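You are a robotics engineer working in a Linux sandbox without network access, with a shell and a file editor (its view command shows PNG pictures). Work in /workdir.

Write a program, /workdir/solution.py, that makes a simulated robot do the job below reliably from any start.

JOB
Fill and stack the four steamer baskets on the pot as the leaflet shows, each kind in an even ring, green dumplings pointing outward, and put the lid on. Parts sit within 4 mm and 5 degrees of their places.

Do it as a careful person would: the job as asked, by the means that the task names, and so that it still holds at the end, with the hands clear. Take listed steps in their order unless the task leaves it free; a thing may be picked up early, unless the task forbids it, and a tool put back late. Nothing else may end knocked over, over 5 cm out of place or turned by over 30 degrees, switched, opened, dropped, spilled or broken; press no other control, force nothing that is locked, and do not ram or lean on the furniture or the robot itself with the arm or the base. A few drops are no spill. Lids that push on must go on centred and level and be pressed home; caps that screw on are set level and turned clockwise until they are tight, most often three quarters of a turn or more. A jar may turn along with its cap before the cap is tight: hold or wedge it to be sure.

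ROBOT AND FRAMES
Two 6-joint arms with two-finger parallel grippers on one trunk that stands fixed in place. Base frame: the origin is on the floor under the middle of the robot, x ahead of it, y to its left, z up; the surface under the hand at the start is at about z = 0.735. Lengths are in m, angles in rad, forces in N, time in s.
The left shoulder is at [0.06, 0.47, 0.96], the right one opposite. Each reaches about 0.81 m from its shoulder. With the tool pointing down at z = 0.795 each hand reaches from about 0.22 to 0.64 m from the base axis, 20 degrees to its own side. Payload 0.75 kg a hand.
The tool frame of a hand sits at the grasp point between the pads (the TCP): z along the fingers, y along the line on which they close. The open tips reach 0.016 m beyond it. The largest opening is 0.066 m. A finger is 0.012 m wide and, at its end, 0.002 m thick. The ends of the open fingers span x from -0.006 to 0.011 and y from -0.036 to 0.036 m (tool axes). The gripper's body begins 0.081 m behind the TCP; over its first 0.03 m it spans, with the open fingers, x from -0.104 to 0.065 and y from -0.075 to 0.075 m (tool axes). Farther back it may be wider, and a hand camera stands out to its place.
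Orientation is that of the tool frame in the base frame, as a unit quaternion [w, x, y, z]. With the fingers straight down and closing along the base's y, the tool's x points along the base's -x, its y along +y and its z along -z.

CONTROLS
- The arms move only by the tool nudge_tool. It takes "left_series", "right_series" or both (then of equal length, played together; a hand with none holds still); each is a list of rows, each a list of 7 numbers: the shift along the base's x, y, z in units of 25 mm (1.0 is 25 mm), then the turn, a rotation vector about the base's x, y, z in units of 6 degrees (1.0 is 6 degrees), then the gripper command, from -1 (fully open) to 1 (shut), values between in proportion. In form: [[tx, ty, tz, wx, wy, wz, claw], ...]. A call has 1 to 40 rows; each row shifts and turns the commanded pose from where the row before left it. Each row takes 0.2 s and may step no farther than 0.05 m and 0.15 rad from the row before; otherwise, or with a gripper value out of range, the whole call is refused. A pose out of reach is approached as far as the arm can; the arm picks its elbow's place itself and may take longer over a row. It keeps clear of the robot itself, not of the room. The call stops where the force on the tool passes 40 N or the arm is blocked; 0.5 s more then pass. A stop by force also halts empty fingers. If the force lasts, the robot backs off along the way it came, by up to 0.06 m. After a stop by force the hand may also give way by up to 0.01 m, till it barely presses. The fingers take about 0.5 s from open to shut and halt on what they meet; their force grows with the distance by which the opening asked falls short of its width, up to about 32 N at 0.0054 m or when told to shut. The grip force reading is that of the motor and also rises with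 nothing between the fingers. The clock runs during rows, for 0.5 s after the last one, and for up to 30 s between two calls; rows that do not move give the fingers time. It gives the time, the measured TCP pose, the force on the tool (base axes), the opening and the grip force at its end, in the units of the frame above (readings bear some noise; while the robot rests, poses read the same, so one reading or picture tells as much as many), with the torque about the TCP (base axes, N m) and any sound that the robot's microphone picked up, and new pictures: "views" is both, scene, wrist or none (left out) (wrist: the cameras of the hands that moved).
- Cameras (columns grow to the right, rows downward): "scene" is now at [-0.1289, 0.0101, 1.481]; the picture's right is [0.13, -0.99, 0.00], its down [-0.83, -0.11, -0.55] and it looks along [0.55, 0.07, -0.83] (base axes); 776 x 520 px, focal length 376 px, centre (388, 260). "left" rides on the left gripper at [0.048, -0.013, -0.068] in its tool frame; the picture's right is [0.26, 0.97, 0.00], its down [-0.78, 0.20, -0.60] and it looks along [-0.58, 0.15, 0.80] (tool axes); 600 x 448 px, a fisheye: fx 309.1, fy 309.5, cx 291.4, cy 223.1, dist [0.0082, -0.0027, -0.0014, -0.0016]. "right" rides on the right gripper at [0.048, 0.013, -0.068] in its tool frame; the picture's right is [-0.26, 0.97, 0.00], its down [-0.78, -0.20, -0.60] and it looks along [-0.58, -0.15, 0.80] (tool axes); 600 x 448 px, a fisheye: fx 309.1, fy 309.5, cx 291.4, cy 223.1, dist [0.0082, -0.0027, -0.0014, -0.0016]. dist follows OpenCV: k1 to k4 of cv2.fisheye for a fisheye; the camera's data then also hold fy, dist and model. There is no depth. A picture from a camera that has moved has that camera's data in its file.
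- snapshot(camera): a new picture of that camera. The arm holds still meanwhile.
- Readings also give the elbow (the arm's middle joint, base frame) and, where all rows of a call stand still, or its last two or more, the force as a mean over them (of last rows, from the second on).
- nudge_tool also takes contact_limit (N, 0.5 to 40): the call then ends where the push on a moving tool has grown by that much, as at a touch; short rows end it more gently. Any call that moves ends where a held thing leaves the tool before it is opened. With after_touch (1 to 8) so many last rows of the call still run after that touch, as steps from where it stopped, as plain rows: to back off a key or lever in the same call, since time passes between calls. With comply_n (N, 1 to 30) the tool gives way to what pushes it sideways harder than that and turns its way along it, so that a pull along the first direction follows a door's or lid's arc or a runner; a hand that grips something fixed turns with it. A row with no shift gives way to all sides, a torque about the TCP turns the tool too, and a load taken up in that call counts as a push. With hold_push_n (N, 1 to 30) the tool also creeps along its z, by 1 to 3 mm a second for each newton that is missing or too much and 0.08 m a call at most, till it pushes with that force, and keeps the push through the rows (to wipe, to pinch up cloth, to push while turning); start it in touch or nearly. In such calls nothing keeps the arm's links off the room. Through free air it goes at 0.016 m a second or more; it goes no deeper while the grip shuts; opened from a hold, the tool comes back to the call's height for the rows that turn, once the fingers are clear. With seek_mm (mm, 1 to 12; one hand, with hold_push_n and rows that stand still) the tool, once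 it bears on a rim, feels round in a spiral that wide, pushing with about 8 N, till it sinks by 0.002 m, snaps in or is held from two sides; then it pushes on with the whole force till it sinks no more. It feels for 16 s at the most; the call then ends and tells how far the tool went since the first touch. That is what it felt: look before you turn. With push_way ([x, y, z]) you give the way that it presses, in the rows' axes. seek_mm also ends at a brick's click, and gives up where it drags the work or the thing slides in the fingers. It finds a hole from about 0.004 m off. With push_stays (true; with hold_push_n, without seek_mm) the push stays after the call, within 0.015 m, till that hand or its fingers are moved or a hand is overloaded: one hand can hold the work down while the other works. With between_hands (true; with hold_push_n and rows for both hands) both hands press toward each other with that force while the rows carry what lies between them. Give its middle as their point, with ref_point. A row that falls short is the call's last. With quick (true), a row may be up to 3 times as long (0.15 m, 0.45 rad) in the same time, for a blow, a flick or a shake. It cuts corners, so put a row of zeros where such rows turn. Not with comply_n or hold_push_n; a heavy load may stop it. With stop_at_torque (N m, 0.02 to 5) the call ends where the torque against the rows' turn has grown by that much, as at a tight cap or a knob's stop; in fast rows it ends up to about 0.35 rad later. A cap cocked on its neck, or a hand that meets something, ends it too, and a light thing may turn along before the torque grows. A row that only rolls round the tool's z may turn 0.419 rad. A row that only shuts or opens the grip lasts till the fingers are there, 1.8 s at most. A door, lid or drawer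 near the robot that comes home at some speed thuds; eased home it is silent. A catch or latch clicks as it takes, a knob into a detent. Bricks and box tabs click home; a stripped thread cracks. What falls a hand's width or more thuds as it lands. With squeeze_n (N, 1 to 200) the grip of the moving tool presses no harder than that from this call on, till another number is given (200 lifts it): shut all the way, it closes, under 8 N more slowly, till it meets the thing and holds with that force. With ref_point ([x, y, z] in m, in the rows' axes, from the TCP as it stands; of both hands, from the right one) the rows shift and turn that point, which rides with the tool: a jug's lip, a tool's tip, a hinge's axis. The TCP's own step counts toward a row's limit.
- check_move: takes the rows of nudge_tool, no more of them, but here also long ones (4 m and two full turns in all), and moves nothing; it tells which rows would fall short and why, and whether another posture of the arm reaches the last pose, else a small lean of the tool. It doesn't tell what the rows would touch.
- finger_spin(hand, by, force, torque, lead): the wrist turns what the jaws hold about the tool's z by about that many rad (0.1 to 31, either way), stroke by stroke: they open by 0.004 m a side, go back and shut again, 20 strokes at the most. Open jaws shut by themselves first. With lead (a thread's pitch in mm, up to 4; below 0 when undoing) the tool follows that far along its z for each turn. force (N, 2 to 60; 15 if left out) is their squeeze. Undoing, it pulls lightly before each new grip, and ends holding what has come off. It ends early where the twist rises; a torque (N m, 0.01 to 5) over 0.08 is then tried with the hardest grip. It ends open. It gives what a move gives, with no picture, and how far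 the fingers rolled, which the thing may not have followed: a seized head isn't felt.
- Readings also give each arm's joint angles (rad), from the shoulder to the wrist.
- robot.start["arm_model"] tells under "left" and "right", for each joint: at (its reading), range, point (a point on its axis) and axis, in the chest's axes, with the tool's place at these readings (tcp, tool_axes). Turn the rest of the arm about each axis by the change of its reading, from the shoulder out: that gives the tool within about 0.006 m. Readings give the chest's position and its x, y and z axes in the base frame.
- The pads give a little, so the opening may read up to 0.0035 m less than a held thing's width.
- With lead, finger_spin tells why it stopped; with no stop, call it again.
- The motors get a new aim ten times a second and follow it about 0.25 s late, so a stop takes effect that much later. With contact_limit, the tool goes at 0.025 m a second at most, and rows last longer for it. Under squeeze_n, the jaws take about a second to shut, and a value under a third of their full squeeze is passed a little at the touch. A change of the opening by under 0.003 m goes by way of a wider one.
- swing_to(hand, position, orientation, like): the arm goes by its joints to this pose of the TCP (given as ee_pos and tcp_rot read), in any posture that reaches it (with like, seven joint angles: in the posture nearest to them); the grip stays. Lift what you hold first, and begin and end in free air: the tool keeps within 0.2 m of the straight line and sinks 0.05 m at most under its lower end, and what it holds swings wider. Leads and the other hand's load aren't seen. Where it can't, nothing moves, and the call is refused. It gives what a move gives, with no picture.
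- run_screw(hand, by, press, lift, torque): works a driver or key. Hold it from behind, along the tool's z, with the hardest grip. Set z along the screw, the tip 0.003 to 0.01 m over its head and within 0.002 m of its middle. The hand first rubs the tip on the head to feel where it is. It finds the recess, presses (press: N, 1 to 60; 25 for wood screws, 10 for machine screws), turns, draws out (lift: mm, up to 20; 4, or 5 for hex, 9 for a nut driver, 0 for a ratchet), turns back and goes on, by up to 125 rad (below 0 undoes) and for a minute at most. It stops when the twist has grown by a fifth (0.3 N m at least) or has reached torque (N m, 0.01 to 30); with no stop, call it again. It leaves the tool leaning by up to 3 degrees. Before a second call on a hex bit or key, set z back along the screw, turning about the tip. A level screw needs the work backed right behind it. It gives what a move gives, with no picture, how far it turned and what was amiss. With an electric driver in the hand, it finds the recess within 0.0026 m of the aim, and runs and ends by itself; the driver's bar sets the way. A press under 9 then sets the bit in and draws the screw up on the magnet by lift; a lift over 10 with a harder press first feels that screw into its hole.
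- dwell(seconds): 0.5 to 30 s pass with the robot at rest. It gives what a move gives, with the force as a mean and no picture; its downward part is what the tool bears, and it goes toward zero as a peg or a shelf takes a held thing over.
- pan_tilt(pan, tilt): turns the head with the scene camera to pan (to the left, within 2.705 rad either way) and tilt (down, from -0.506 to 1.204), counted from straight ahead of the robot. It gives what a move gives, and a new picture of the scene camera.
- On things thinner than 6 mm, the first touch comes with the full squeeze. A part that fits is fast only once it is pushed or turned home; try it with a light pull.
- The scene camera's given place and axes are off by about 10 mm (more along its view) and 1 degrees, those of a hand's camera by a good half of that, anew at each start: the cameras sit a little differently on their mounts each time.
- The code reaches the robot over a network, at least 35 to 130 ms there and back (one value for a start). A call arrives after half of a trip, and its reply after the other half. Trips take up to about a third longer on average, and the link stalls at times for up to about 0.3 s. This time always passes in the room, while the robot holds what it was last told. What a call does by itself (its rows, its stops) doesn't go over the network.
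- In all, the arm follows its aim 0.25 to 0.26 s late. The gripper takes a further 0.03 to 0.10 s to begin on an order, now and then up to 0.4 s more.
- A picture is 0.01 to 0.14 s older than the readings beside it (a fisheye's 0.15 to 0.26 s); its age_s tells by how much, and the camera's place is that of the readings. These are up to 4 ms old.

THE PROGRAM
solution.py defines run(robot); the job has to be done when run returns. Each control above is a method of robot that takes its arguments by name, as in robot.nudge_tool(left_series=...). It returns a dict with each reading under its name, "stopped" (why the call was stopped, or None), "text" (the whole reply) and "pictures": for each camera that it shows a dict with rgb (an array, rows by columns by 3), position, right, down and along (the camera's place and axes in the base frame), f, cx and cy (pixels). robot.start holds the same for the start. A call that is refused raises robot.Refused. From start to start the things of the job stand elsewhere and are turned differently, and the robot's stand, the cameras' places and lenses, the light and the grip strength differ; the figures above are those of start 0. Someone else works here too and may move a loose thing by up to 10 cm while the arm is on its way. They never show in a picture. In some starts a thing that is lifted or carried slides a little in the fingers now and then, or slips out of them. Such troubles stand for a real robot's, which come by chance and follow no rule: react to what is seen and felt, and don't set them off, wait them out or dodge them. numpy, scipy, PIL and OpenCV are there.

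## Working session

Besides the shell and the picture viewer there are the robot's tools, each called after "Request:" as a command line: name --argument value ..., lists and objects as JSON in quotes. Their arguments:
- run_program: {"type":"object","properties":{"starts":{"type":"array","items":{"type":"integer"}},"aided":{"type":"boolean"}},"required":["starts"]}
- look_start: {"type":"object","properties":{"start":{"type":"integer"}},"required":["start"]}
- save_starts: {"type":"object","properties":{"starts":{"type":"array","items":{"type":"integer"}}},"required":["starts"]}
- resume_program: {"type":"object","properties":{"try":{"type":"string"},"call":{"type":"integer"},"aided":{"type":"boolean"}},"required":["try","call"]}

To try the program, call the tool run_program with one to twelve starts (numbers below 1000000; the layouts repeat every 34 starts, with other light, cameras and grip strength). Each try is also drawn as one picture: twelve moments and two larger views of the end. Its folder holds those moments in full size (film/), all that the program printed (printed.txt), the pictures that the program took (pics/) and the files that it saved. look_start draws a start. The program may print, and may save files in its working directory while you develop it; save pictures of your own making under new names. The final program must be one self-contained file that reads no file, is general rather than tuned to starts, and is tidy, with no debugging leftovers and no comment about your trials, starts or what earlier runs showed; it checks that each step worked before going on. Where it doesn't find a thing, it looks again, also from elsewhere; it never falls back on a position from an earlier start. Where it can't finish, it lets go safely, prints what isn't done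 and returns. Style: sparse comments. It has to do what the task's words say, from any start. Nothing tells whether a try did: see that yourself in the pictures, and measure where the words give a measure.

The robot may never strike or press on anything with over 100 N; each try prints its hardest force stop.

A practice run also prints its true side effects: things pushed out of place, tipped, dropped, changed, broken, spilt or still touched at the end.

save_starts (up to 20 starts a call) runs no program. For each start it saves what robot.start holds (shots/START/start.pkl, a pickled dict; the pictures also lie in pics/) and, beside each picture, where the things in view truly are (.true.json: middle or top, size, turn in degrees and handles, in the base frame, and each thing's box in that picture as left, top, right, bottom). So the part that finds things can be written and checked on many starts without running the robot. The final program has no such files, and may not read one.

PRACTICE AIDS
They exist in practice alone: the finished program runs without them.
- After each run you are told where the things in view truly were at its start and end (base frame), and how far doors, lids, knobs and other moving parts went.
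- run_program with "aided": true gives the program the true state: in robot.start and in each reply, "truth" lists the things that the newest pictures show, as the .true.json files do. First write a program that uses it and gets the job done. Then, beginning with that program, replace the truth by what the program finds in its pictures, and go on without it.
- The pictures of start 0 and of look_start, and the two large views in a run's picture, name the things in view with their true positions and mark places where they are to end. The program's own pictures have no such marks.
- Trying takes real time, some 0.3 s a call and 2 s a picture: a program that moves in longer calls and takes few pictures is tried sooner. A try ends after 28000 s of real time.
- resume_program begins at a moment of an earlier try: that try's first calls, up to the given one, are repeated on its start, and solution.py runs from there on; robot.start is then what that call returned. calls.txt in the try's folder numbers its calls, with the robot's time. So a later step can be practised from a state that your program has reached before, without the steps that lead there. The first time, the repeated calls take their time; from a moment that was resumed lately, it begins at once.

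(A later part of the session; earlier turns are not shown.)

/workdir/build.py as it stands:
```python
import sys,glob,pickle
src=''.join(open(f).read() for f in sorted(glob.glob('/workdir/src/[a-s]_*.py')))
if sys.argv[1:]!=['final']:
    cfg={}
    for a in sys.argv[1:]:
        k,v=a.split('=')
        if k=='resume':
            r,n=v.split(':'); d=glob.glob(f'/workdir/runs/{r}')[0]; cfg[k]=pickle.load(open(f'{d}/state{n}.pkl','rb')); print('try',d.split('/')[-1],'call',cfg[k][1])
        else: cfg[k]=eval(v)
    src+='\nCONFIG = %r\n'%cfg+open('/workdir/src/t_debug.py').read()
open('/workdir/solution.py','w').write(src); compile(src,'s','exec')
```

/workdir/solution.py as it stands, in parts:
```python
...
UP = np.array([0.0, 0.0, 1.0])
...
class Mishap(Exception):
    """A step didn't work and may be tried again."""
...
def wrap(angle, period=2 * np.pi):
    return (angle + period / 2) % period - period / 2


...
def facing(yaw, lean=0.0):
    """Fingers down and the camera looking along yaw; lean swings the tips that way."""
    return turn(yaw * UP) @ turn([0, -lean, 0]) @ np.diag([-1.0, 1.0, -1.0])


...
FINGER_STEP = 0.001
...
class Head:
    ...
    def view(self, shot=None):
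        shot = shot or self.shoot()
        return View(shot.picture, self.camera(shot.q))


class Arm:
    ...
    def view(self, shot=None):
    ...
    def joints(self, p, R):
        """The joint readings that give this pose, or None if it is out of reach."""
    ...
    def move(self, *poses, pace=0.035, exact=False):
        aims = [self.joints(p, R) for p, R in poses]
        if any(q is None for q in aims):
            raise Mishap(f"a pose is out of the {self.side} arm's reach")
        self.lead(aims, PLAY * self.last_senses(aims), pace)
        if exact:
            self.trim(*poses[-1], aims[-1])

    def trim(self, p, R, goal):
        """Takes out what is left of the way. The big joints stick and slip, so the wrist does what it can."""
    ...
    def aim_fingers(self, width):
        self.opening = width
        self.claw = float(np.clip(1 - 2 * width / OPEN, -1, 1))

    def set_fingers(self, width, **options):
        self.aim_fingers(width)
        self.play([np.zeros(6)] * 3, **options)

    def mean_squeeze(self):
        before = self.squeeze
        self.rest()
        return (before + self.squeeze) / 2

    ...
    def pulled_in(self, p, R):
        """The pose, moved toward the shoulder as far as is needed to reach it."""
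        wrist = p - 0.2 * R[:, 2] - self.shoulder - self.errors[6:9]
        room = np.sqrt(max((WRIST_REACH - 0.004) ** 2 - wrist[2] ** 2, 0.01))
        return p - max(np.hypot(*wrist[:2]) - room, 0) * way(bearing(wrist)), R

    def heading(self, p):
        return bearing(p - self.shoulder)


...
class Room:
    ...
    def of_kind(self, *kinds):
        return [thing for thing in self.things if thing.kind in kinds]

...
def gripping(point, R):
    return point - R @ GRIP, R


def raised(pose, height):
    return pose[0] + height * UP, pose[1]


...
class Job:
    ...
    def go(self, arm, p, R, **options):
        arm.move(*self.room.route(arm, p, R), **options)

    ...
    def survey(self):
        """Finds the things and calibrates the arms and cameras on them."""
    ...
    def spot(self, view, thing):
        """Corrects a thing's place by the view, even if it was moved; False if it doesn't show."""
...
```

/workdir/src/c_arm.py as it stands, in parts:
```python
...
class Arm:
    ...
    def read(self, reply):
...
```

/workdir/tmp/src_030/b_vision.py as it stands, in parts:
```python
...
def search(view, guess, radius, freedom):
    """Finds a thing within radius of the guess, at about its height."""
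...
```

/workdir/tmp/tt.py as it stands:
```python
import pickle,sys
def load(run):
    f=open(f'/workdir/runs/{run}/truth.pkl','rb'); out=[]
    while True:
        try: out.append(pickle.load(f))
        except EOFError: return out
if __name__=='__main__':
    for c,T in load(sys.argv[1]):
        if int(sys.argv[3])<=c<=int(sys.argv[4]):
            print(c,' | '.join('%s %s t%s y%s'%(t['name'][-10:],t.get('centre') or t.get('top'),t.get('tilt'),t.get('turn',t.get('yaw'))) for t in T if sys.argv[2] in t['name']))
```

Request:
run_program --starts '[1,3,4,9,16,20,24,32,6,11,27,29]' --aided true

```text
start 1: the program ran to its end; ended at 986 s after 642 calls; force stops 0; side effects: st corn0 broken; picture: runs/034_start1/film.png
truly, at the start (base frame, m): steamer pot middle [0.542, 0.125, 0.784], turned -90.0 degrees; bamboo steamer basket middle [0.378, 0.487, 0.774], turned -90.0 degrees; frozen white bun middle [0.34, -0.035, 0.763], turned 0.0 degrees; frozen white bun middle [0.319, -0.127, 0.763], turned 4.0 degrees; frozen white bun middle [0.301, -0.195, 0.763], turned 24.0 degrees; bamboo steamer basket middle [0.378, 0.307, 0.774], turned -53.0 degrees; frozen yellow corn cone middle [0.597, -0.248, 0.764], turned -88.0 degrees; frozen yellow corn cone middle [0.42, -0.115, 0.764], turned -3.0 degrees; frozen yellow corn cone middle [0.42, -0.195, 0.764], turned -9.0 degrees; frozen yellow corn cone middle [0.42, -0.275, 0.764], turned -3.0 degrees; bamboo steamer basket middle [0.586, 0.583, 0.773], turned 30.0 degrees; frozen green dumpling middle [0.531, -0.054, 0.761], turned 158.0 degrees; frozen green dumpling middle [0.484, -0.132, 0.761], turned 149.0 degrees; frozen green dumpling middle [0.502, -0.276, 0.761], turned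 -170.0 degrees; frozen green dumpling middle [0.339, -0.29, 0.761], turned 115.0 degrees; bamboo steamer basket middle [0.556, 0.307, 0.774], turned 21.0 degrees
truly, at the end (base frame, m): steamer pot middle [0.375, 0.278, 0.784], turned -90.0 degrees; bamboo steamer basket middle [0.38, 0.487, 0.774], turned -90.0 degrees; frozen white bun middle [0.413, 0.279, 0.843], turned 153.0 degrees; frozen white bun middle [0.355, 0.245, 0.843], turned -98.0 degrees; bamboo steamer basket middle [0.375, 0.279, 0.842], turned -91.0 degrees; frozen yellow corn cone middle [-8.55, -1.55, -59.983], turned -90.0 degrees; frozen yellow corn cone middle [0.418, 0.278, 0.892], turned -136.0 degrees; frozen yellow corn cone middle [0.335, 0.279, 0.892], turned -55.0 degrees; frozen yellow corn cone middle [0.376, 0.237, 0.892], turned 86.0 degrees; bamboo steamer basket middle [0.586, 0.584, 0.773], turned 30.0 degrees; frozen green dumpling middle [0.531, -0.054, 0.761], turned 158.0 degrees; frozen green dumpling middle [0.484, -0.132, 0.761], turned 149.0 degrees; frozen green dumpling middle [0.502, -0.276, 0.761], turned -170.0 degrees; frozen green dumpling middle [0.339, -0.29, 0.761], turned 115.0 degrees; bamboo steamer basket middle [0.376, 0.278, 0.89], turned -91.0 degrees; frozen pink rice purse middle [0.611, -0.04, 0.762], turned 16.0 degrees
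add_piece: the cone has left the right hand
add_piece: no cone is in sight
add_piece: no cone is in sight
add_piece: no cone is in sight
add_piece: no cone is in sight
FAILED at the cones GiveUp('no cone is in sight')

start 3: the program ran to its end; ended at 1708 s after 1109 calls; force stops 0; side effects: none; picture: runs/034_start3/film.png
truly, at the start (base frame, m): steamer pot middle [0.542, 0.125, 0.784], turned -90.0 degrees; bamboo steamer basket middle [0.364, 0.565, 0.774], turned 123.0 degrees; frozen white bun middle [0.352, -0.301, 0.763], turned 179.0 degrees; frozen white bun middle [0.34, -0.115, 0.763], turned -9.0 degrees; frozen white bun middle [0.34, -0.195, 0.763], turned -5.0 degrees; bamboo steamer basket middle [0.378, 0.307, 0.774], turned -53.0 degrees; frozen yellow corn cone middle [0.51, -0.101, 0.764], turned 81.0 degrees; frozen yellow corn cone middle [0.42, -0.115, 0.764], turned -3.0 degrees; frozen yellow corn cone middle [0.42, -0.195, 0.764], turned -9.0 degrees; frozen yellow corn cone middle [0.42, -0.275, 0.764], turned -3.0 degrees; bamboo steamer basket middle [0.595, 0.536, 0.774], turned 17.0 degrees; frozen green dumpling middle [0.479, -0.029, 0.761], turned 140.0 degrees; frozen green dumpling middle [0.586, -0.038, 0.761], turned 11.0 degrees; frozen green dumpling middle [0.516, -0.201, 0.761], turned -38.0 degrees; frozen green dumpling middle [0.406, -0.048, 0.761], turned -138.0 degrees; bamboo steamer basket middle [0.556, 0.307, 0.774], turned 21.0 degrees
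truly, at the end (base frame, m): steamer pot middle [0.373, 0.304, 0.784], turned -92.0 degrees; bamboo steamer basket middle [0.375, 0.304, 0.986], turned -93.0 degrees; bamboo steamer basket middle [0.372, 0.305, 0.842], turned -93.0 degrees; bamboo steamer basket middle [0.374, 0.305, 0.938], turned -93.0 degrees; bamboo steamer basket middle [0.373, 0.305, 0.89], turned -93.0 degrees; woven steamer lid middle [0.376, 0.304, 1.036], turned -61.0 degrees; red tea towel middle [0.409, -0.488, 0.761], its own corners [[0.364, -0.528, 0.749], [0.416, -0.583, 0.742], [0.481, -0.492, 0.742], [0.434, -0.377, 0.742]], 15% lying open; bamboo box middle [0.51, -0.485, 0.768], turned -90.0 degrees; green napkin middle [0.612, -0.51, 0.758], its own corners [[0.587, -0.494, 0.742], [0.548, -0.458, 0.758], [0.567, -0.493, 0.766], [0.668, -0.602, 0.742]], 21% lying open
move_vessel: something is in the left hand's way
add_piece: the cone has left the left hand
move_vessel: the basket has slid in the fingers
move_vessel: the basket has slid in the fingers
move_vessel: the basket has slid in the fingers
move_vessel: the basket has slid in the fingers
DONE 1703

start 4: the program ran to its end; ended at 1621 s after 1055 calls; force stops 0; side effects: none; picture: runs/034_start4/film.png
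truly, at the start (base frame, m): steamer pot middle [0.594, 0.078, 0.784], turned -90.0 degrees; bamboo steamer basket middle [0.428, 0.439, 0.774], turned -90.0 degrees; frozen white bun middle [0.393, -0.083, 0.763], turned 0.0 degrees; frozen white bun middle [0.409, -0.331, 0.763], turned 79.0 degrees; frozen white bun middle [0.393, -0.243, 0.763], turned -5.0 degrees; bamboo steamer basket middle [0.429, 0.259, 0.774], turned -53.0 degrees; frozen yellow corn cone middle [0.363, -0.152, 0.764], turned -41.0 degrees; frozen yellow corn cone middle [0.473, -0.163, 0.764], turned -2.0 degrees; frozen yellow corn cone middle [0.473, -0.243, 0.764], turned -9.0 degrees; frozen yellow corn cone middle [0.474, -0.323, 0.764], turned -2.0 degrees; bamboo steamer basket middle [0.606, 0.44, 0.774], turned -16.0 degrees; frozen green dumpling middle [0.583, -0.072, 0.761], turned 97.0 degrees; frozen green dumpling middle [0.547, -0.14, 0.761], turned -29.0 degrees; frozen green dumpling middle [0.559, -0.221, 0.761], turned 145.0 degrees; frozen green dumpling middle [0.554, -0.322, 0.761], turned -8.0 degrees; bamboo steamer basket middle [0.607, 0.26, 0.774], turned 21.0 degrees
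truly, at the end (base frame, m): steamer pot middle [0.424, 0.233, 0.784], turned -89.0 degrees; bamboo steamer basket middle [0.422, 0.231, 0.986], turned -89.0 degrees; bamboo steamer basket middle [0.423, 0.233, 0.842], turned -89.0 degrees; bamboo steamer basket middle [0.424, 0.231, 0.938], turned -89.0 degrees; bamboo steamer basket middle [0.424, 0.233, 0.89], turned -89.0 degrees; woven steamer lid middle [0.421, 0.232, 1.036], turned -90.0 degrees; red tea towel middle [0.459, -0.538, 0.761], its own corners [[0.414, -0.578, 0.749], [0.466, -0.633, 0.742], [0.531, -0.542, 0.742], [0.484, -0.427, 0.742]], 15% lying open; bamboo box middle [0.56, -0.535, 0.768], turned -90.0 degrees
DONE 1615

start 9: the program ran to its end; ended at 1048 s after 676 calls; force stops 0; side effects: st corn2 broken; picture: runs/034_start9/film.png
truly, at the start (base frame, m): steamer pot middle [0.542, 0.125, 0.784], turned -90.0 degrees; bamboo steamer basket middle [0.358, 0.588, 0.773], turned -37.0 degrees; frozen white bun middle [0.296, -0.032, 0.763], turned 101.0 degrees; frozen white bun middle [0.312, -0.118, 0.763], turned 110.0 degrees; frozen white bun middle [0.34, -0.195, 0.763], turned -5.0 degrees; bamboo steamer basket middle [0.378, 0.307, 0.774], turned -53.0 degrees; frozen yellow corn cone middle [0.376, -0.013, 0.764], turned -36.0 degrees; frozen yellow corn cone middle [0.42, -0.115, 0.764], turned -3.0 degrees; frozen yellow corn cone middle [0.42, -0.195, 0.764], turned -9.0 degrees; frozen yellow corn cone middle [0.42, -0.275, 0.764], turned -3.0 degrees; bamboo steamer basket middle [0.621, 0.549, 0.774], turned 116.0 degrees; frozen green dumpling middle [0.477, -0.08, 0.761], turned -102.0 degrees; frozen green dumpling middle [0.303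, -0.29, 0.761], turned 98.0 degrees; frozen green dumpling middle [0.586, -0.113, 0.761], turned -62.0 degrees; frozen green dumpling middle [0.51, -0.237, 0.761], turned 77.0 degrees; bamboo steamer basket middle [0.556, 0.307, 0.774], turned 21.0 degrees
truly, at the end (base frame, m): steamer pot middle [0.378, 0.304, 0.784], turned -91.0 degrees; bamboo steamer basket middle [0.358, 0.588, 0.773], turned -37.0 degrees; frozen white bun middle [0.357, 0.272, 0.843], turned -22.0 degrees; frozen white bun middle [0.415, 0.302, 0.843], turned 143.0 degrees; bamboo steamer basket middle [0.377, 0.304, 0.842], turned -93.0 degrees; frozen yellow corn cone middle [0.376, 0.262, 0.892], turned -144.0 degrees; frozen yellow corn cone middle [0.419, 0.301, 0.892], turned 72.0 degrees; frozen yellow corn cone middle [-8.55, 0.45, -59.983], turned 7.0 degrees; frozen yellow corn cone middle [0.336, 0.306, 0.892], turned -35.0 degrees; bamboo steamer basket middle [0.621, 0.549, 0.774], turned 116.0 degrees; frozen green dumpling middle [0.477, -0.08, 0.761], turned -102.0 degrees; frozen green dumpling middle [0.303, -0.29, 0.761], turned 98.0 degrees; frozen green dumpling middle [0.586, -0.113, 0.761], turned -62.0 degrees; frozen green dumpling middle [0.51, -0.237, 0.761], turned 77.0 degrees; bamboo steamer basket middle [0.378, 0.304, 0.89], turned -93.0 degrees; frozen pink rice purse middle [0.609, -0.038, 0.762], turned 81.0 degrees
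add_piece: the left hand missed the cone
add_piece: no cone is in sight
add_piece: no cone is in sight
add_piece: no cone is in sight
add_piece: no cone is in sight
add_piece: no cone is in sight
FAILED at the cones GiveUp('no cone is in sight')

start 16: the program ran to its end; ended at 115 s after 55 calls; force stops 0; side effects: none; picture: runs/034_start16/film.png
truly, at the start (base frame, m): steamer pot middle [0.542, 0.025, 0.784], turned -90.0 degrees; bamboo steamer basket middle [0.343, 0.458, 0.774], turned -16.0 degrees; frozen white bun middle [0.302, -0.123, 0.763], turned -172.0 degrees; frozen white bun middle [0.313, -0.2, 0.763], turned 83.0 degrees; frozen white bun middle [0.34, -0.295, 0.763], turned -5.0 degrees; bamboo steamer basket middle [0.378, 0.207, 0.774], turned -53.0 degrees; frozen yellow corn cone middle [0.404, -0.153, 0.764], turned -162.0 degrees; frozen yellow corn cone middle [0.42, -0.215, 0.764], turned -2.0 degrees; frozen yellow corn cone middle [0.42, -0.295, 0.764], turned -9.0 degrees; frozen yellow corn cone middle [0.42, -0.375, 0.764], turned -3.0 degrees; bamboo steamer basket middle [0.634, 0.435, 0.774], turned -2.0 degrees; frozen green dumpling middle [0.5, -0.135, 0.761], turned 8.0 degrees; frozen green dumpling middle [0.518, -0.197, 0.761], turned -116.0 degrees; frozen green dumpling middle [0.34, -0.366, 0.761], turned -104.0 degrees; frozen green dumpling middle [0.5, -0.332, 0.761], turned -75.0 degrees; bamboo steamer basket middle [0.556, 0.207, 0.774], turned 21.0 degrees
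truly, at the end (base frame, m): steamer pot middle [0.542, 0.025, 0.784], turned -90.0 degrees; bamboo steamer basket middle [0.343, 0.458, 0.774], turned -16.0 degrees; frozen white bun middle [0.302, -0.123, 0.763], turned -172.0 degrees; frozen white bun middle [0.313, -0.2, 0.763], turned 83.0 degrees; frozen white bun middle [0.34, -0.295, 0.763], turned -5.0 degrees; bamboo steamer basket middle [0.557, 0.206, 0.822], turned -73.0 degrees; frozen yellow corn cone middle [0.404, -0.153, 0.764], turned -162.0 degrees; frozen yellow corn cone middle [0.42, -0.215, 0.764], turned -2.0 degrees; frozen yellow corn cone middle [0.42, -0.295, 0.764], turned -9.0 degrees; frozen yellow corn cone middle [0.42, -0.375, 0.764], turned -3.0 degrees; bamboo steamer basket middle [0.634, 0.435, 0.774], turned -2.0 degrees; frozen green dumpling middle [0.5, -0.135, 0.761], turned 8.0 degrees; frozen green dumpling middle [0.518, -0.197, 0.761], turned -116.0 degrees; frozen green dumpling middle [0.34, -0.366, 0.761], turned -104.0 degrees; frozen green dumpling middle [0.5, -0.332, 0.761], turned -75.0 degrees; bamboo steamer basket middle [0.557, 0.207, 0.774], turned 21.0 degrees
FAILED at bringing the pot within reach GiveUp('there is no place to set the lid aside')

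start 20: the program ran to its end; ended at 1364 s after 901 calls; force stops 0; side effects: none; picture: runs/034_start20/film.png
truly, at the start (base frame, m): steamer pot middle [0.592, 0.175, 0.784], turned -90.0 degrees; bamboo steamer basket middle [0.424, 0.578, 0.774], turned 4.0 degrees; frozen white bun middle [0.361, 0.034, 0.763], turned -31.0 degrees; frozen white bun middle [0.347, -0.222, 0.763], turned -50.0 degrees; frozen white bun middle [0.39, -0.145, 0.763], turned -5.0 degrees; bamboo steamer basket middle [0.428, 0.357, 0.774], turned -53.0 degrees; frozen yellow corn cone middle [0.47, 0.015, 0.764], turned 8.0 degrees; frozen yellow corn cone middle [0.47, -0.065, 0.764], turned -3.0 degrees; frozen yellow corn cone middle [0.47, -0.145, 0.764], turned -9.0 degrees; frozen yellow corn cone middle [0.47, -0.225, 0.764], turned -3.0 degrees; bamboo steamer basket middle [0.679, 0.578, 0.774], turned -89.0 degrees; frozen green dumpling middle [0.55, 0.015, 0.761], turned 8.0 degrees; frozen green dumpling middle [0.354, -0.089, 0.761], turned -170.0 degrees; frozen green dumpling middle [0.563, -0.163, 0.761], turned 180.0 degrees; frozen green dumpling middle [0.629, -0.002, 0.761], turned 42.0 degrees; bamboo steamer basket middle [0.606, 0.357, 0.774], turned 21.0 degrees
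truly, at the end (base frame, m): steamer pot middle [0.423, 0.354, 0.784], turned -90.0 degrees; bamboo steamer basket middle [0.424, 0.578, 0.774], turned 4.0 degrees; frozen white bun middle [0.461, 0.352, 0.843], turned 115.0 degrees; bamboo steamer basket middle [0.423, 0.352, 0.842], turned -90.0 degrees; frozen yellow corn cone middle [0.423, 0.394, 0.892], turned -14.0 degrees; frozen yellow corn cone middle [0.464, 0.351, 0.892], turned -135.0 degrees; frozen yellow corn cone middle [0.38, 0.353, 0.892], turned -52.0 degrees; frozen yellow corn cone middle [0.422, 0.312, 0.892], turned -62.0 degrees; bamboo steamer basket middle [0.423, 0.354, 0.938], turned -91.0 degrees; frozen green dumpling middle [0.462, 0.353, 0.937], turned 179.0 degrees; frozen green dumpling middle [0.422, 0.314, 0.937], turned 89.0 degrees; frozen green dumpling middle [0.383, 0.355, 0.937], turned 180.0 degrees; frozen green dumpling middle [0.629, -0.002, 0.761], turned 42.0 degrees; bamboo steamer basket middle [0.422, 0.353, 0.89], turned -90.0 degrees; frozen pink rice purse middle [0.569, -0.076, 0.762], turned 13.0 degrees; frozen pink rice purse middle [0.659, -0.064, 0.762], turned 160.0 degrees
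add_piece: the cone isn't where it was
move_vessel: the basket doesn't sit in the basket
add_piece: the right hand can't get at the dumpling
add_piece: the right hand can't get at the dumpling
add_piece: the right hand can't get at the dumpling
add_piece: the right hand can't get at the dumpling
add_piece: the right hand can't get at the dumpling
FAILED at the dumplings GiveUp("the right hand can't get at the dumpling")

start 24: the program ran to its end; ended at 1262 s after 810 calls; force stops 0; side effects: none; picture: runs/034_start24/film.png
truly, at the start (base frame, m): steamer pot middle [0.541, 0.033, 0.784], turned -90.0 degrees; bamboo steamer basket middle [0.375, 0.394, 0.774], turned -90.0 degrees; frozen white bun middle [0.514, -0.387, 0.763], turned 145.0 degrees; frozen white bun middle [0.34, -0.208, 0.763], turned -8.0 degrees; frozen white bun middle [0.341, -0.288, 0.763], turned -5.0 degrees; bamboo steamer basket middle [0.376, 0.214, 0.774], turned -53.0 degrees; frozen yellow corn cone middle [0.42, -0.127, 0.764], turned 8.0 degrees; frozen yellow corn cone middle [0.42, -0.207, 0.764], turned -2.0 degrees; frozen yellow corn cone middle [0.421, -0.287, 0.764], turned -9.0 degrees; frozen yellow corn cone middle [0.421, -0.367, 0.764], turned -2.0 degrees; bamboo steamer basket middle [0.587, 0.464, 0.774], turned 55.0 degrees; frozen green dumpling middle [0.492, -0.117, 0.761], turned 32.0 degrees; frozen green dumpling middle [0.5, -0.207, 0.761], turned 6.0 degrees; frozen green dumpling middle [0.514, -0.305, 0.761], turned 103.0 degrees; frozen green dumpling middle [0.29, -0.35, 0.761], turned 149.0 degrees; bamboo steamer basket middle [0.658, 0.237, 0.774], turned 94.0 degrees
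truly, at the end (base frame, m): steamer pot middle [0.38, 0.189, 0.784], turned -90.0 degrees; bamboo steamer basket middle [0.381, 0.186, 0.938], turned -90.0 degrees; bamboo steamer basket middle [0.381, 0.187, 0.89], turned -90.0 degrees; bamboo steamer basket middle [0.587, 0.463, 0.774], turned 55.0 degrees; frozen green dumpling middle [0.38, 0.225, 0.937], turned 89.0 degrees; frozen green dumpling middle [0.421, 0.185, 0.937], turned -180.0 degrees; frozen green dumpling middle [0.342, 0.186, 0.937], turned -180.0 degrees; frozen green dumpling middle [0.381, 0.147, 0.937], turned 91.0 degrees; bamboo steamer basket middle [0.38, 0.188, 0.842], turned -90.0 degrees; frozen pink rice purse middle [0.567, -0.127, 0.762], turned 111.0 degrees; frozen pink rice purse middle [0.609, -0.231, 0.762], turned 167.0 degrees; frozen pink rice purse middle [0.581, -0.286, 0.762], turned 4.0 degrees; frozen pink rice purse middle [0.616, -0.377, 0.762], turned -94.0 degrees; woven steamer lid middle [0.586, 0.463, 0.824], turned -45.0 degrees; red tea towel middle [0.409, -0.588, 0.761], its own corners [[0.364, -0.628, 0.749], [0.416, -0.683, 0.742], [0.481, -0.592, 0.742], [0.434, -0.477, 0.742]], 15% lying open; bamboo box middle [0.51, -0.585, 0.768], turned -90.0 degrees
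move_vessel: the left hand can't get at the lid
move_vessel: the left hand can't get at the lid
move_vessel: the left hand can't get at the lid
move_vessel: the left hand can't get at the lid
move_vessel: the left hand can't get at the lid
FAILED at the basket for the purses GiveUp("the left hand can't get at the lid")

start 32: the program ran to its end; ended at 1958 s after 1262 calls; force stops 0; side effects: none; picture: runs/034_start32/film.png
truly, at the start (base frame, m): steamer pot middle [0.542, 0.125, 0.784], turned -90.0 degrees; bamboo steamer basket middle [0.378, 0.487, 0.774], turned -90.0 degrees; frozen white bun middle [0.34, -0.035, 0.763], turned 0.0 degrees; frozen white bun middle [0.296, -0.12, 0.763], turned 147.0 degrees; frozen white bun middle [0.34, -0.195, 0.763], turned -5.0 degrees; bamboo steamer basket middle [0.378, 0.307, 0.774], turned -53.0 degrees; frozen yellow corn cone middle [0.606, -0.142, 0.764], turned 175.0 degrees; frozen yellow corn cone middle [0.42, -0.115, 0.764], turned -3.0 degrees; frozen yellow corn cone middle [0.42, -0.195, 0.764], turned -9.0 degrees; frozen yellow corn cone middle [0.42, -0.275, 0.764], turned -3.0 degrees; bamboo steamer basket middle [0.629, 0.546, 0.774], turned -124.0 degrees; frozen green dumpling middle [0.431, -0.013, 0.761], turned -42.0 degrees; frozen green dumpling middle [0.527, -0.25, 0.761], turned 5.0 degrees; frozen green dumpling middle [0.492, -0.117, 0.761], turned 166.0 degrees; frozen green dumpling middle [0.611, -0.304, 0.761], turned -103.0 degrees; bamboo steamer basket middle [0.556, 0.307, 0.774], turned 21.0 degrees
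truly, at the end (base frame, m): steamer pot middle [0.373, 0.279, 0.784], turned -92.0 degrees; bamboo steamer basket middle [0.373, 0.277, 0.986], turned -92.0 degrees; bamboo steamer basket middle [0.373, 0.278, 0.842], turned -93.0 degrees; frozen yellow corn cone middle [0.331, 0.28, 0.892], turned 101.0 degrees; bamboo steamer basket middle [0.372, 0.277, 0.938], turned -96.0 degrees; frozen green dumpling middle [0.374, 0.316, 0.937], turned -94.0 degrees; frozen green dumpling middle [0.37, 0.238, 0.937], turned -94.0 degrees; frozen green dumpling middle [0.332, 0.28, 0.937], turned 176.0 degrees; frozen green dumpling middle [0.411, 0.275, 0.937], turned 176.0 degrees; bamboo steamer basket middle [0.372, 0.278, 0.89], turned -94.0 degrees; frozen pink rice purse middle [0.673, 0.158, 0.762], turned -176.0 degrees; frozen pink rice purse middle [0.331, 0.279, 0.986], turned 35.0 degrees; frozen pink rice purse middle [0.415, 0.276, 0.986], turned 179.0 degrees; frozen pink rice purse middle [0.371, 0.235, 0.986], turned 149.0 degrees; woven steamer lid middle [0.55, 0.43, 0.776], turned -44.0 degrees; red tea towel middle [0.409, -0.488, 0.761], its own corners [[0.364, -0.528, 0.749], [0.416, -0.583, 0.742], [0.481, -0.492, 0.742], [0.434, -0.377, 0.742]], 15% lying open
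move_vessel: the basket isn't where it was
add_piece: the cone has left the right hand
add_piece: the cone has left the right hand
add_piece: the cone has left the right hand
add_piece: the cone has left the left hand
add_piece: the right hand can't get at the purse
add_piece: the right hand can't get at the purse
add_piece: the right hand can't get at the purse
add_piece: the right hand can't get at the purse
add_piece: the right hand can't get at the purse
FAILED at the purses GiveUp("the right hand can't get at the purse")

start 6: the program ran to its end; ended at 792 s after 510 calls; force stops 0; side effects: st corn2 is still touched; picture: runs/034_start6/film.png
truly, at the start (base frame, m): steamer pot middle [0.592, 0.075, 0.784], turned -90.0 degrees; bamboo steamer basket middle [0.428, 0.437, 0.774], turned -90.0 degrees; frozen white bun middle [0.39, -0.085, 0.763], turned 0.0 degrees; frozen white bun middle [0.351, -0.152, 0.763], turned -108.0 degrees; frozen white bun middle [0.356, -0.243, 0.763], turned 140.0 degrees; bamboo steamer basket middle [0.428, 0.257, 0.774], turned -53.0 degrees; frozen yellow corn cone middle [0.47, -0.085, 0.764], turned 8.0 degrees; frozen yellow corn cone middle [0.47, -0.165, 0.764], turned -3.0 degrees; frozen yellow corn cone middle [0.47, -0.245, 0.764], turned -9.0 degrees; frozen yellow corn cone middle [0.47, -0.325, 0.764], turned -3.0 degrees; bamboo steamer basket middle [0.606, 0.437, 0.774], turned -16.0 degrees; frozen green dumpling middle [0.605, -0.073, 0.761], turned -143.0 degrees; frozen green dumpling middle [0.534, -0.149, 0.761], turned 27.0 degrees; frozen green dumpling middle [0.55, -0.245, 0.761], turned -5.0 degrees; frozen green dumpling middle [0.565, -0.313, 0.761], turned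 117.0 degrees; bamboo steamer basket middle [0.606, 0.257, 0.774], turned 21.0 degrees
truly, at the end (base frame, m): steamer pot middle [0.423, 0.231, 0.784], turned -91.0 degrees; bamboo steamer basket middle [0.428, 0.437, 0.774], turned -90.0 degrees; frozen white bun middle [0.404, 0.265, 0.843], turned 150.0 degrees; frozen white bun middle [0.461, 0.231, 0.843], turned 44.0 degrees; frozen white bun middle [0.404, 0.199, 0.843], turned 20.0 degrees; bamboo steamer basket middle [0.423, 0.232, 0.842], turned -91.0 degrees; frozen yellow corn cone middle [0.47, -0.085, 0.764], turned 8.0 degrees; frozen yellow corn cone middle [0.47, -0.165, 0.764], turned -3.0 degrees; frozen yellow corn cone middle [0.47, -0.245, 0.869], turned -9.0 degrees; frozen yellow corn cone middle [0.379, 0.001, 0.764], turned 30.0 degrees; bamboo steamer basket middle [0.606, 0.437, 0.774], turned -16.0 degrees; frozen green dumpling middle [0.605, -0.073, 0.761], turned -143.0 degrees; frozen green dumpling middle [0.534, -0.149, 0.761], turned 27.0 degrees; frozen green dumpling middle [0.55, -0.245, 0.761], turned -5.0 degrees; frozen green dumpling middle [0.565, -0.313, 0.761], turned 117.0 degrees; bamboo steamer basket middle [0.422, 0.233, 0.89], turned -91.0 degrees
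add_piece: the cone isn't where it was
add_piece: the cone has left the right hand
add_piece: the cone has left the left hand
add_piece: there is no room to put the cone down
add_piece: there is no room to put the cone down
FAILED at the cones GiveUp('there is no room to put the cone down')

start 11: the program ran to its end; ended at 1506 s after 949 calls; force stops 0; side effects: none; picture: runs/034_start11/film.png
truly, at the start (base frame, m): steamer pot middle [0.542, 0.075, 0.784], turned -90.0 degrees; bamboo steamer basket middle [0.378, 0.437, 0.774], turned -90.0 degrees; frozen white bun middle [0.293, -0.076, 0.763], turned 8.0 degrees; frozen white bun middle [0.345, -0.229, 0.763], turned 59.0 degrees; frozen white bun middle [0.329, -0.329, 0.763], turned 50.0 degrees; bamboo steamer basket middle [0.378, 0.257, 0.774], turned -53.0 degrees; frozen yellow corn cone middle [0.42, -0.085, 0.764], turned 8.0 degrees; frozen yellow corn cone middle [0.42, -0.165, 0.764], turned -3.0 degrees; frozen yellow corn cone middle [0.42, -0.245, 0.764], turned -9.0 degrees; frozen yellow corn cone middle [0.42, -0.325, 0.764], turned -3.0 degrees; bamboo steamer basket middle [0.556, 0.437, 0.774], turned -16.0 degrees; frozen green dumpling middle [0.499, -0.052, 0.761], turned -180.0 degrees; frozen green dumpling middle [0.533, -0.186, 0.761], turned -4.0 degrees; frozen green dumpling middle [0.329, -0.143, 0.761], turned 82.0 degrees; frozen green dumpling middle [0.509, -0.346, 0.761], turned -41.0 degrees; bamboo steamer basket middle [0.556, 0.257, 0.774], turned 21.0 degrees
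truly, at the end (base frame, m): steamer pot middle [0.375, 0.228, 0.784], turned -91.0 degrees; bamboo steamer basket middle [0.376, 0.225, 0.986], turned -92.0 degrees; bamboo steamer basket middle [0.375, 0.228, 0.842], turned -92.0 degrees; bamboo steamer basket middle [0.377, 0.226, 0.938], turned -92.0 degrees; bamboo steamer basket middle [0.376, 0.227, 0.89], turned -92.0 degrees; woven steamer lid middle [0.377, 0.224, 1.036], turned -59.0 degrees; red tea towel middle [0.409, -0.538, 0.761], its own corners [[0.364, -0.578, 0.749], [0.416, -0.633, 0.742], [0.481, -0.542, 0.742], [0.434, -0.427, 0.742]], 15% lying open; bamboo box middle [0.51, -0.535, 0.768], turned -90.0 degrees
DONE 1501

start 27: the program ran to its end; ended at 1824 s after 1160 calls; force stops 0; side effects: none; picture: runs/034_start27/film.png
truly, at the start (base frame, m): steamer pot middle [0.541, 0.145, 0.784], turned -90.0 degrees; bamboo steamer basket middle [0.357, 0.576, 0.774], turned -176.0 degrees; frozen white bun middle [0.326, -0.027, 0.763], turned -6.0 degrees; frozen white bun middle [0.338, -0.094, 0.763], turned -9.0 degrees; frozen white bun middle [0.338, -0.174, 0.763], turned -5.0 degrees; bamboo steamer basket middle [0.377, 0.328, 0.774], turned -53.0 degrees; frozen yellow corn cone middle [0.418, -0.014, 0.764], turned 7.0 degrees; frozen yellow corn cone middle [0.418, -0.094, 0.764], turned -3.0 degrees; frozen yellow corn cone middle [0.418, -0.174, 0.764], turned -9.0 degrees; frozen yellow corn cone middle [0.418, -0.254, 0.764], turned -3.0 degrees; bamboo steamer basket middle [0.537, 0.545, 0.774], turned 179.0 degrees; frozen green dumpling middle [0.483, -0.026, 0.761], turned -155.0 degrees; frozen green dumpling middle [0.498,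 -0.095, 0.761], turned 6.0 degrees; frozen green dumpling middle [0.502, -0.21, 0.761], turned 54.0 degrees; frozen green dumpling middle [0.348, -0.242, 0.761], turned 56.0 degrees; bamboo steamer basket middle [0.555, 0.327, 0.774], turned 21.0 degrees
truly, at the end (base frame, m): steamer pot middle [0.371, 0.325, 0.784], turned -91.0 degrees; bamboo steamer basket middle [0.369, 0.323, 0.986], turned -91.0 degrees; bamboo steamer basket middle [0.371, 0.326, 0.842], turned -91.0 degrees; bamboo steamer basket middle [0.369, 0.324, 0.938], turned -91.0 degrees; bamboo steamer basket middle [0.371, 0.325, 0.89], turned -90.0 degrees; woven steamer lid middle [0.369, 0.323, 1.036], turned -61.0 degrees; red tea towel middle [0.409, -0.488, 0.761], its own corners [[0.364, -0.528, 0.749], [0.416, -0.583, 0.742], [0.481, -0.492, 0.742], [0.434, -0.377, 0.742]], 15% lying open; bamboo box middle [0.51, -0.485, 0.768], turned -90.0 degrees; green napkin middle [0.612, -0.51, 0.758], its own corners [[0.587, -0.494, 0.742], [0.548, -0.458, 0.758], [0.567, -0.493, 0.766], [0.668, -0.602, 0.742]], 21% lying open
add_piece: the cone isn't where it was
add_piece: the cone isn't where it was
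move_vessel: the basket has slid in the fingers
add_piece: the left arm was stopped in row 4 (left hand): the held thing left the tool; the commanded pose is now the measured one
add_piece: the right arm was stopped in row 5 (right hand): the held thing left the tool; the commanded pose is now the measured one
DONE 1819

start 29: the program ran to its end; ended at 1724 s after 1135 calls; force stops 0; side effects: none; picture: runs/034_start29/film.png
truly, at the start (base frame, m): steamer pot middle [0.542, 0.125, 0.784], turned -90.0 degrees; bamboo steamer basket middle [0.405, 0.567, 0.774], turned 158.0 degrees; frozen white bun middle [0.34, -0.035, 0.763], turned 0.0 degrees; frozen white bun middle [0.292, -0.215, 0.763], turned -2.0 degrees; frozen white bun middle [0.515, -0.295, 0.763], turned -23.0 degrees; bamboo steamer basket middle [0.378, 0.307, 0.774], turned -53.0 degrees; frozen yellow corn cone middle [0.42, -0.035, 0.764], turned 8.0 degrees; frozen yellow corn cone middle [0.42, -0.115, 0.764], turned -3.0 degrees; frozen yellow corn cone middle [0.42, -0.195, 0.764], turned -9.0 degrees; frozen yellow corn cone middle [0.42, -0.275, 0.764], turned -3.0 degrees; bamboo steamer basket middle [0.626, 0.525, 0.774], turned 9.0 degrees; frozen green dumpling middle [0.53, -0.049, 0.761], turned -89.0 degrees; frozen green dumpling middle [0.35, -0.125, 0.761], turned -68.0 degrees; frozen green dumpling middle [0.489, -0.186, 0.761], turned 146.0 degrees; frozen green dumpling middle [0.332, -0.296, 0.761], turned -154.0 degrees; bamboo steamer basket middle [0.556, 0.307, 0.774], turned 21.0 degrees
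truly, at the end (base frame, m): steamer pot middle [0.375, 0.302, 0.784], turned -90.0 degrees; bamboo steamer basket middle [0.378, 0.301, 0.986], turned -91.0 degrees; bamboo steamer basket middle [0.375, 0.301, 0.842], turned -91.0 degrees; bamboo steamer basket middle [0.379, 0.302, 0.938], turned -90.0 degrees; bamboo steamer basket middle [0.377, 0.302, 0.89], turned -91.0 degrees; woven steamer lid middle [0.379, 0.301, 1.036], turned -60.0 degrees; red tea towel middle [0.409, -0.488, 0.761], its own corners [[0.364, -0.528, 0.749], [0.416, -0.583, 0.742], [0.481, -0.492, 0.742], [0.434, -0.377, 0.742]], 15% lying open; bamboo box middle [0.51, -0.485, 0.768], turned -90.0 degrees; green napkin middle [0.612, -0.51, 0.758], its own corners [[0.587, -0.494, 0.742], [0.548, -0.458, 0.758], [0.567, -0.493, 0.766], [0.668, -0.602, 0.742]], 21% lying open
add_piece: something is in the left hand's way
add_piece: the cone isn't where it was
move_vessel: the basket has slid in the fingers
move_vessel: the left arm was stopped in row 1 (left hand): the held thing left the tool; the commanded pose is now the measured one
add_piece: the right arm was stopped in row 6 (right hand): the held thing left the tool; the commanded pose is now the measured one
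DONE 1719
```

```bash
cd /workdir; cat > tmp/cn3.py <<'E'
import sys,re,glob
for d in sorted(glob.glob('/workdir/runs/'+sys.argv[1]+'_*')):
    L=open(d+'/trace.txt').read().split('\n'); out=[]
    for i,l in enumerate(L):
        m=re.search(r'take (\w) cone\((\S+) (\S+) (\S+)',l)
        if not m: continue
        mv=[x for x in L[i-3:i] if ' mv ' in x][-1]; g=re.search(r'to (\S+) (\S+) (\S+) err\[(\S+) (\S+) (\S+)\]',mv); z0=float(g[3])+float(g[6])-float(m[4])
        j=i+1; sq=[]
        while '-> width' not in L[j] and 'EXC' not in L[j]:
            s=re.search(r'sq ask (\S+) w (\S+) f (\S+) z (\S+)',L[j]); j+=1
            if s: sq.append([float(x) for x in s.groups()])
        ev=''
        if 'EXC' in L[j]: ev='MISS'
        else:
            for x in L[j+1:j+60]:
                s=re.search(r'sq ask (\S+) w (\S+) f (\S+)',x)
                if s: ev+=' >%s'%s[3]
                if 'EXC' in x: ev+=' !'+x.split('Mishap')[1][2:40]; break
                if 'let_go' in x: break
        asks=sorted({s[0] for s in sq},reverse=True); step=asks[-2]-asks[-1] if len(asks)>1 else 38.85-asks[0]
        tag=ev if ('!' in ev or 'MISS' in ev) else ''
        if tag or len(sys.argv)>2: out.append('%s %s z%.1f>%.1f ask%.1f(-%.1f) w%.1f f%.1f %ds%s'%(l.split()[1],m[1],z0,sq[-1][3]-float(m[4]),sq[-1][0],step,sq[-1][1],sq[-1][2],float(L[j].split()[0])-float(l.split()[0]),ev))
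        else: out.append('%s%.1f/%.1f%s'%(m[1],sq[-1][1],sq[-1][2],ev.replace(' ','')))
    print(d.split('_')[-1],' | '.join(out))
E
python3 tmp/cn3.py 034
```

```text
start1 r37.8/0.8>0.3 | l38.8/1.1>0.8 | r38.5/0.7>0.5 | l38.5/0.7>0.6 | r38.8/0.9>1.1 | l37.4/1.6>1.5 | c480 r z20.6>22.5 ask37.0(-0.1) w37.4 f1.0 82s >0.1 !the cone has left the right hand')
start11 r37.6/0.8>0.9 | l38.9/0.6>0.5 | r38.3/0.3>0.3 | l38.6/1.1>1.0 | r37.0/0.7>0.5 | l38.9/0.9>0.9 | r38.6/0.6>0.3 | l38.3/0.7>0.2
start16 
start20 r38.6/0.9>0.9 | l38.6/0.6>0.2 | r38.6/0.7>0.3 | l38.4/0.7>1.0 | r37.7/1.1>0.7 | l37.4/1.2>1.6 | r38.6/0.6>0.2 | r37.9/1.0>1.0 | l37.7/0.6>0.6
start24 r37.6/0.5>0.7 | l38.9/0.5>0.9 | r38.0/1.1>1.1 | l38.6/0.4>0.6 | r37.6/0.5>0.7 | l37.6/0.7>0.6 | r38.3/1.0>0.7 | l38.3/1.2>1.0
start27 r38.5/1.0>1.0 | l37.8/0.6>1.1 | r38.2/1.1>0.8 | l38.2/0.8>1.2 | r37.4/0.4>0.1 | r37.4/0.8>0.9 | l37.4/1.1>0.6 | r38.2/0.6>0.1 | r38.5/1.0>0.7 | l38.5/1.0>1.0
start29 r37.4/1.8>1.3 | l37.4/1.0>1.1 | r38.5/0.7>0.3 | l38.1/1.9>2.0 | r37.8/0.5>0.1 | r37.4/0.9>1.0 | l37.4/0.5>0.1 | r38.1/1.6>0.8 | l38.5/0.7>0.4
start3 r37.9/0.3>0.4 | l38.6/1.1>0.9 | r38.4/1.2>1.0 | l37.9/0.9>0.5 | r38.6/1.1>0.4 | l37.7/0.4>0.2 | r38.6/0.7>0.2 | c594 l z19.7>21.9 ask38.4(-0.2) w38.4 f0.9 17s >0.1 >0.1 !the cone has left the left hand') | l38.2/1.0>1.0
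start32 r38.8/0.7>0.2 | l37.4/1.1>1.8 | c405 r z19.8>21.3 ask38.5(-0.3) w38.6 f0.5 20s >0.1 !the cone has left the right hand') | c441 r z21.4>22.6 ask38.0(-0.2) w38.0 f0.9 37s >0.1 !the cone has left the right hand') | c492 r z20.3>21.5 ask38.4(-0.4) w38.4 f0.6 33s >0.1 !the cone has left the right hand') | r38.2/1.8>1.8 | c586 l z18.9>18.8 ask38.4(-0.2) w38.4 f0.6 13s >0.1 >0.1 !the cone has left the left hand') | l37.8/0.7>0.7 | r37.6/0.9>0.5 | l37.6/0.4>0.6 | r38.8/0.3>0.1 | l38.4/1.2>1.6
start4 r38.9/0.5>0.5 | l37.6/0.6>0.8 | r38.7/1.1>1.0 | l37.5/1.4>1.4 | r37.9/0.9>0.7 | l38.7/0.9>0.6 | r37.6/0.8>0.4 | l37.6/0.9>0.5
start6 r37.6/0.5>0.1 | c344 r z20.6>22.0 ask37.8(-0.3) w37.6 f0.8 38s >0.1 !the cone has left the right hand') | r38.9/0.6>0.7 | c412 l z18.6>18.7 ask38.4(-0.4) w38.6 f0.4 34s >0.1 >0.1 !the cone has left the left hand') | c460 r z20.2>21.6 ask38.0(-0.3) w38.3 f0.9 52s >0.6 !there is no room to put the cone down'
start9 l38.4/0.7>0.6 | r37.5/0.6>0.7 | l38.7/0.9>0.8 | r38.7/0.8>0.8 | c407 l z19.2>19.8 ask36.8(-0.3) w36.6 f0.1 54sMISS | r37.8/0.5>0.8 | l37.2/0.8>0.6
```

```bash
cd /workdir; cat > tmp/br.py <<'E'
import sys,re; sys.path.insert(0,'/workdir/tmp')
from tt import load
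run,c0,c1=sys.argv[1],int(sys.argv[2]),int(sys.argv[3]); L=open(f'/workdir/runs/{run}/trace.txt').read().split('\n')
tk=[l for l in L if ' c%d '%c0 in l and 'take' in l][0]; x,y=[float(v)/1000 for v in re.search(r'\((\S+) (\S+)',tk).groups()]; last=None; ev=[]
for c,T in load(run):
    if c0-1<=c<=c1:
        C=[(t['centre'],t['tilt'],t['yaw']) for t in T if 'cone' in t['name'] and (abs(t['centre'][0]-x)<0.03 and abs(t['centre'][1]-y)<0.03 or t['centre'][2]<0)]
        if C!=last: ev.append((c,0,'   c%d truth %s'%(c,C)))
        last=C
for l in L:
    m=re.match(r'\s*\d+ c(\d+)\s+(.*)',l)
    if m and c0-1<=int(m[1])<=c1 and 'fit' not in l: ev.append((int(m[1]),1,'c%s %s'%(m[1],m[2][:120])))
for e in sorted(ev,key=lambda e:e[:2]): print(e[2])
E
python3 tmp/br.py 034_start1 480 556; echo; python3 tmp/br.py 034_start9 407 458
```

```text
   c479 truth [([0.597, -0.248, 0.764], 0, -88.0)]
c480 mv r n2 to 598.6 -251.6 767.0 err[0.3 -0.2 0.9] rot0.4 F[5 2 1] w58.8 q4,5,6[0.1 1.3 -1.5] calls3 
c480 take r cone(599.1 -253.5 747.3 y105.0 t0.0)
   c484 truth [([0.598, -0.248, 0.764], 0, -89.0)]
   c486 truth [([0.6, -0.248, 0.764], 0, -90.0)]
c487 sq ask 38.55 w 38.1 f 0.1 z 768.7
c490 sq ask 38.45 w 38.1 f 0.1 z 770.5
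   c494 truth [([0.601, -0.247, 0.764], 0, -90.0)]
c495 sq ask 38.25 w 38.1 f 0.0 z 770.8
c498 sq ask 38.15 w 38.1 f 0.1 z 770.9
c511 sq ask 37.85 w 37.8 f 0.1 z 769.8
c516 sq ask 37.75 w 37.8 f 0.2 z 769.6
c531 sq ask 37.55 w 37.4 f 0.1 z 769.5
c536 sq ask 37.45 w 37.4 f 0.3 z 769.3
c541 sq ask 37.15 w 37.4 f 0.6 z 769.7
c542 sq ask 37.15 w 37.4 f 0.3 z 769.8
c547 sq ask 37.05 w 37.4 f 0.6 z 769.7
c548 sq ask 37.05 w 37.4 f 1.0 z 769.8
c548 -> width 37.4 force 1.1
   c549 truth [([-8.55, -1.55, -59.983], 0, -90.0)]
c549 mv r n1 to 598.6 -251.6 779.0 err[-2.2 -1.3 -5.7] rot0.9 F[12 4 -3] w36.7 q4,5,6[0.1 1.3 -1.4] calls1 
c550 mv r n1 to 598.6 -251.6 823.0 err[0.5 0.7 0.1] rot0.3 F[1 1 -3] w36.7 q4,5,6[0.1 1.4 -1.5] calls1 
c551 sq ask 37.05 w 36.7 f 0.1 z 824.0
c552 check_hold r v552
c552 -> 2.5 0.0 22.5 rot[0.0 0.0 0.0] was 2.5 0.0 22.5
c552 EXC Mishap('the cone has left the right hand')
c552 recover 
c554 mv l n1 to 403.6 271.9 1066.2 err[-0.0 0.7 -9.6] rot1.0 F[-6 2 -2] w66.1 q4,5,6[-0.0 1.6 -2.6] calls1 
c556 mv r n1 to 588.8 -255.2 875.9 err[-0.1 -0.7 -1.7] rot0.4 F[13 6 -1] w36.7 q4,5,6[0.1 1.5 -1.5] calls1 

   c406 truth [([0.346, 0.006, 0.764], 0, 6.0)]
c407 mv l n2 to 344.0 2.5 766.5 err[-0.2 -0.3 -0.5] rot0.4 F[0 0 -0] w58.6 q4,5,6[-0.1 1.1 0.4] calls4 -1.8 -1.0 -0.8 -0.5
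c407 take l cone(342.2 3.5 746.8 y-30.0 t0.0)
   c410 truth [([0.346, 0.006, 0.764], 0, 7.0)]
c411 sq ask 38.65 w 38.7 f 0.4 z 766.3
c412 sq ask 38.65 w 38.7 f 0.2 z 766.3
   c413 truth [([0.346, 0.005, 0.764], 0, 7.0)]
   c417 truth [([-8.55, 0.45, -59.983], 0, 7.0)]
c418 sq ask 38.35 w 38.1 f 0.1 z 766.7
c421 sq ask 38.15 w 38.1 f 0.1 z 766.7
c424 sq ask 37.95 w 38.1 f 0.1 z 766.8
c431 sq ask 37.85 w 37.8 f 0.1 z 766.6
c435 sq ask 37.55 w 37.5 f 0.1 z 766.7
c439 sq ask 37.25 w 37.2 f 0.1 z 766.6
c444 sq ask 37.05 w 36.9 f 0.1 z 766.6
c452 sq ask 36.75 w 36.6 f 0.1 z 766.6
c453 EXC Mishap('the left hand missed the cone')
c453 EXC Mishap('the left hand missed the cone')
c453 recover 
c455 mv l n1 to 344.9 2.8 816.6 err[-1.8 0.5 -4.7] rot0.6 F[-0 0 -4] w46.5 q4,5,6[-0.1 1.2 0.4] calls1 
c457 mv l n3 to 330.0 510.0 1100.0 err[0.6 0.1 7.8] rot0.9 F[-4 -2 -3] w46.5 q4,5,6[-0.1 1.7 -0.2] calls1 
c457 inspect cone
c457 look_down_on basket(375.4 301.5 918.5 y-93.2 t0.0) [24]
c458 mv l n1 to 358.1 311.5 1008.5 err[0.8 -0.6 -0.4] rot0.2 F[-4 2 -2] w65.7 q4,5,6[-0.1 1.4 -0.1] calls1 
```

```bash
cd /workdir; cat > tmp/exp_w2.py <<'E'

def set_gap(arm,width):
    for k in range(40):
        arm.set_fingers(width+0.004+0.002*(k%2),squeeze_n=200)
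        off=wrap(arm.width-width,FINGER_STEP); tol=0.00013+0.00001*k
        if abs(off)<tol:
            arm.set_fingers(width+off+0.00015)
            if abs(arm.width-width)<tol+0.0001: return k
    return k
def experiment(job):
    arm=job.right; N=[0]; job.survey(); rng=np.random.default_rng(int(job.pot.p[0]*1e7)); out=open('res.txt','w')
    def gone():
        n=sum(t['centre'][2]<-1 for t in _T['truth'] if 'cone' in t['name']); b=n>N[0]; N[0]=max(n,N[0]); return b
    def F(): return (arm.mean_squeeze()+arm.mean_squeeze())/2
    def wedge(piece,R,W):
        pose=gripping(piece.p+0.0097*UP,R); high=raised(pose,0.026)
        arm.move(high,pace=0.02); k=set_gap(arm,W); w0=arm.width; f0=arm.mean_squeeze()
        arm.move(raised(pose,0.016),pace=0.01,exact=True)
        arm.move(pose,pace=0.005); z1=(arm.p-piece.p)[2]; f1=arm.mean_squeeze()
        if z1>0.0215: arm.trim(*pose,arm.joints(*pose))
        f=F(); e=R.T@(arm.p-pose[0])*1000
        return f,'[k%d %.1f/%.1f z%.0f/%.1f>z%.0f x%.0f y%.0f %.1f/%.1f F%.0f]'%(k,w0*1000,f0,z1*1000,f1,(arm.p-piece.p)[2]*1000,e[0],e[1],arm.width*1000,f,arm.force[2]),pose
    for n,piece in enumerate(sorted(job.room.of_kind('cone'),key=lambda t:t.p[0])[:3]):
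        res=[]
        try:
            head=arm.heading(piece.p)
            for k in range(5 if n==0 else 1):
                R=facing(head+rng.uniform(-0.25,0.25)); arm.aim_fingers(0.056); job.go(arm,*raised(gripping(piece.p+0.0097*UP,R),0.056)); job.spot(arm.view(),piece)
                for W in ((0.0379,0.0374,0.0369,0.0364) if n==0 else np.arange(0.0376,0.0345,-0.0004)):
                    f,s,pose=wedge(piece,R,W); res.append(s)
                    if gone(): res.append('BROKE'); raise Mishap('')
                    if n==0 and f>0.9: break
                    arm.set_fingers(0.046)
                if n==0:
                    arm.move(raised(pose,0.012),pace=0.006); arm.move(raised(pose,0.05),pace=0.025); res.append('up%.1f'%F())
                    if gone(): res.append('LIFTBROKE'); raise Mishap('')
                    arm.move(raised(pose,-0.001),pace=0.02); arm.set_fingers(0.056); res.append('\n  ')
                    if gone(): res.append('DOWNBROKE'); raise Mishap('')
                arm.move(raised(pose,0.05))
        except Mishap as e:
            res.append(str(e)); arm.set_fingers(0.056); arm.move(arm.pulled_in(arm.p+0.06*UP,arm.R))
        out.write('%d %s\n'%(n,' '.join(res))); out.flush()
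E
python3 build.py exp=1; cat tmp/exp_w2.py >> solution.py; python3 -m py_compile solution.py && echo ok
```

```text
ok
```

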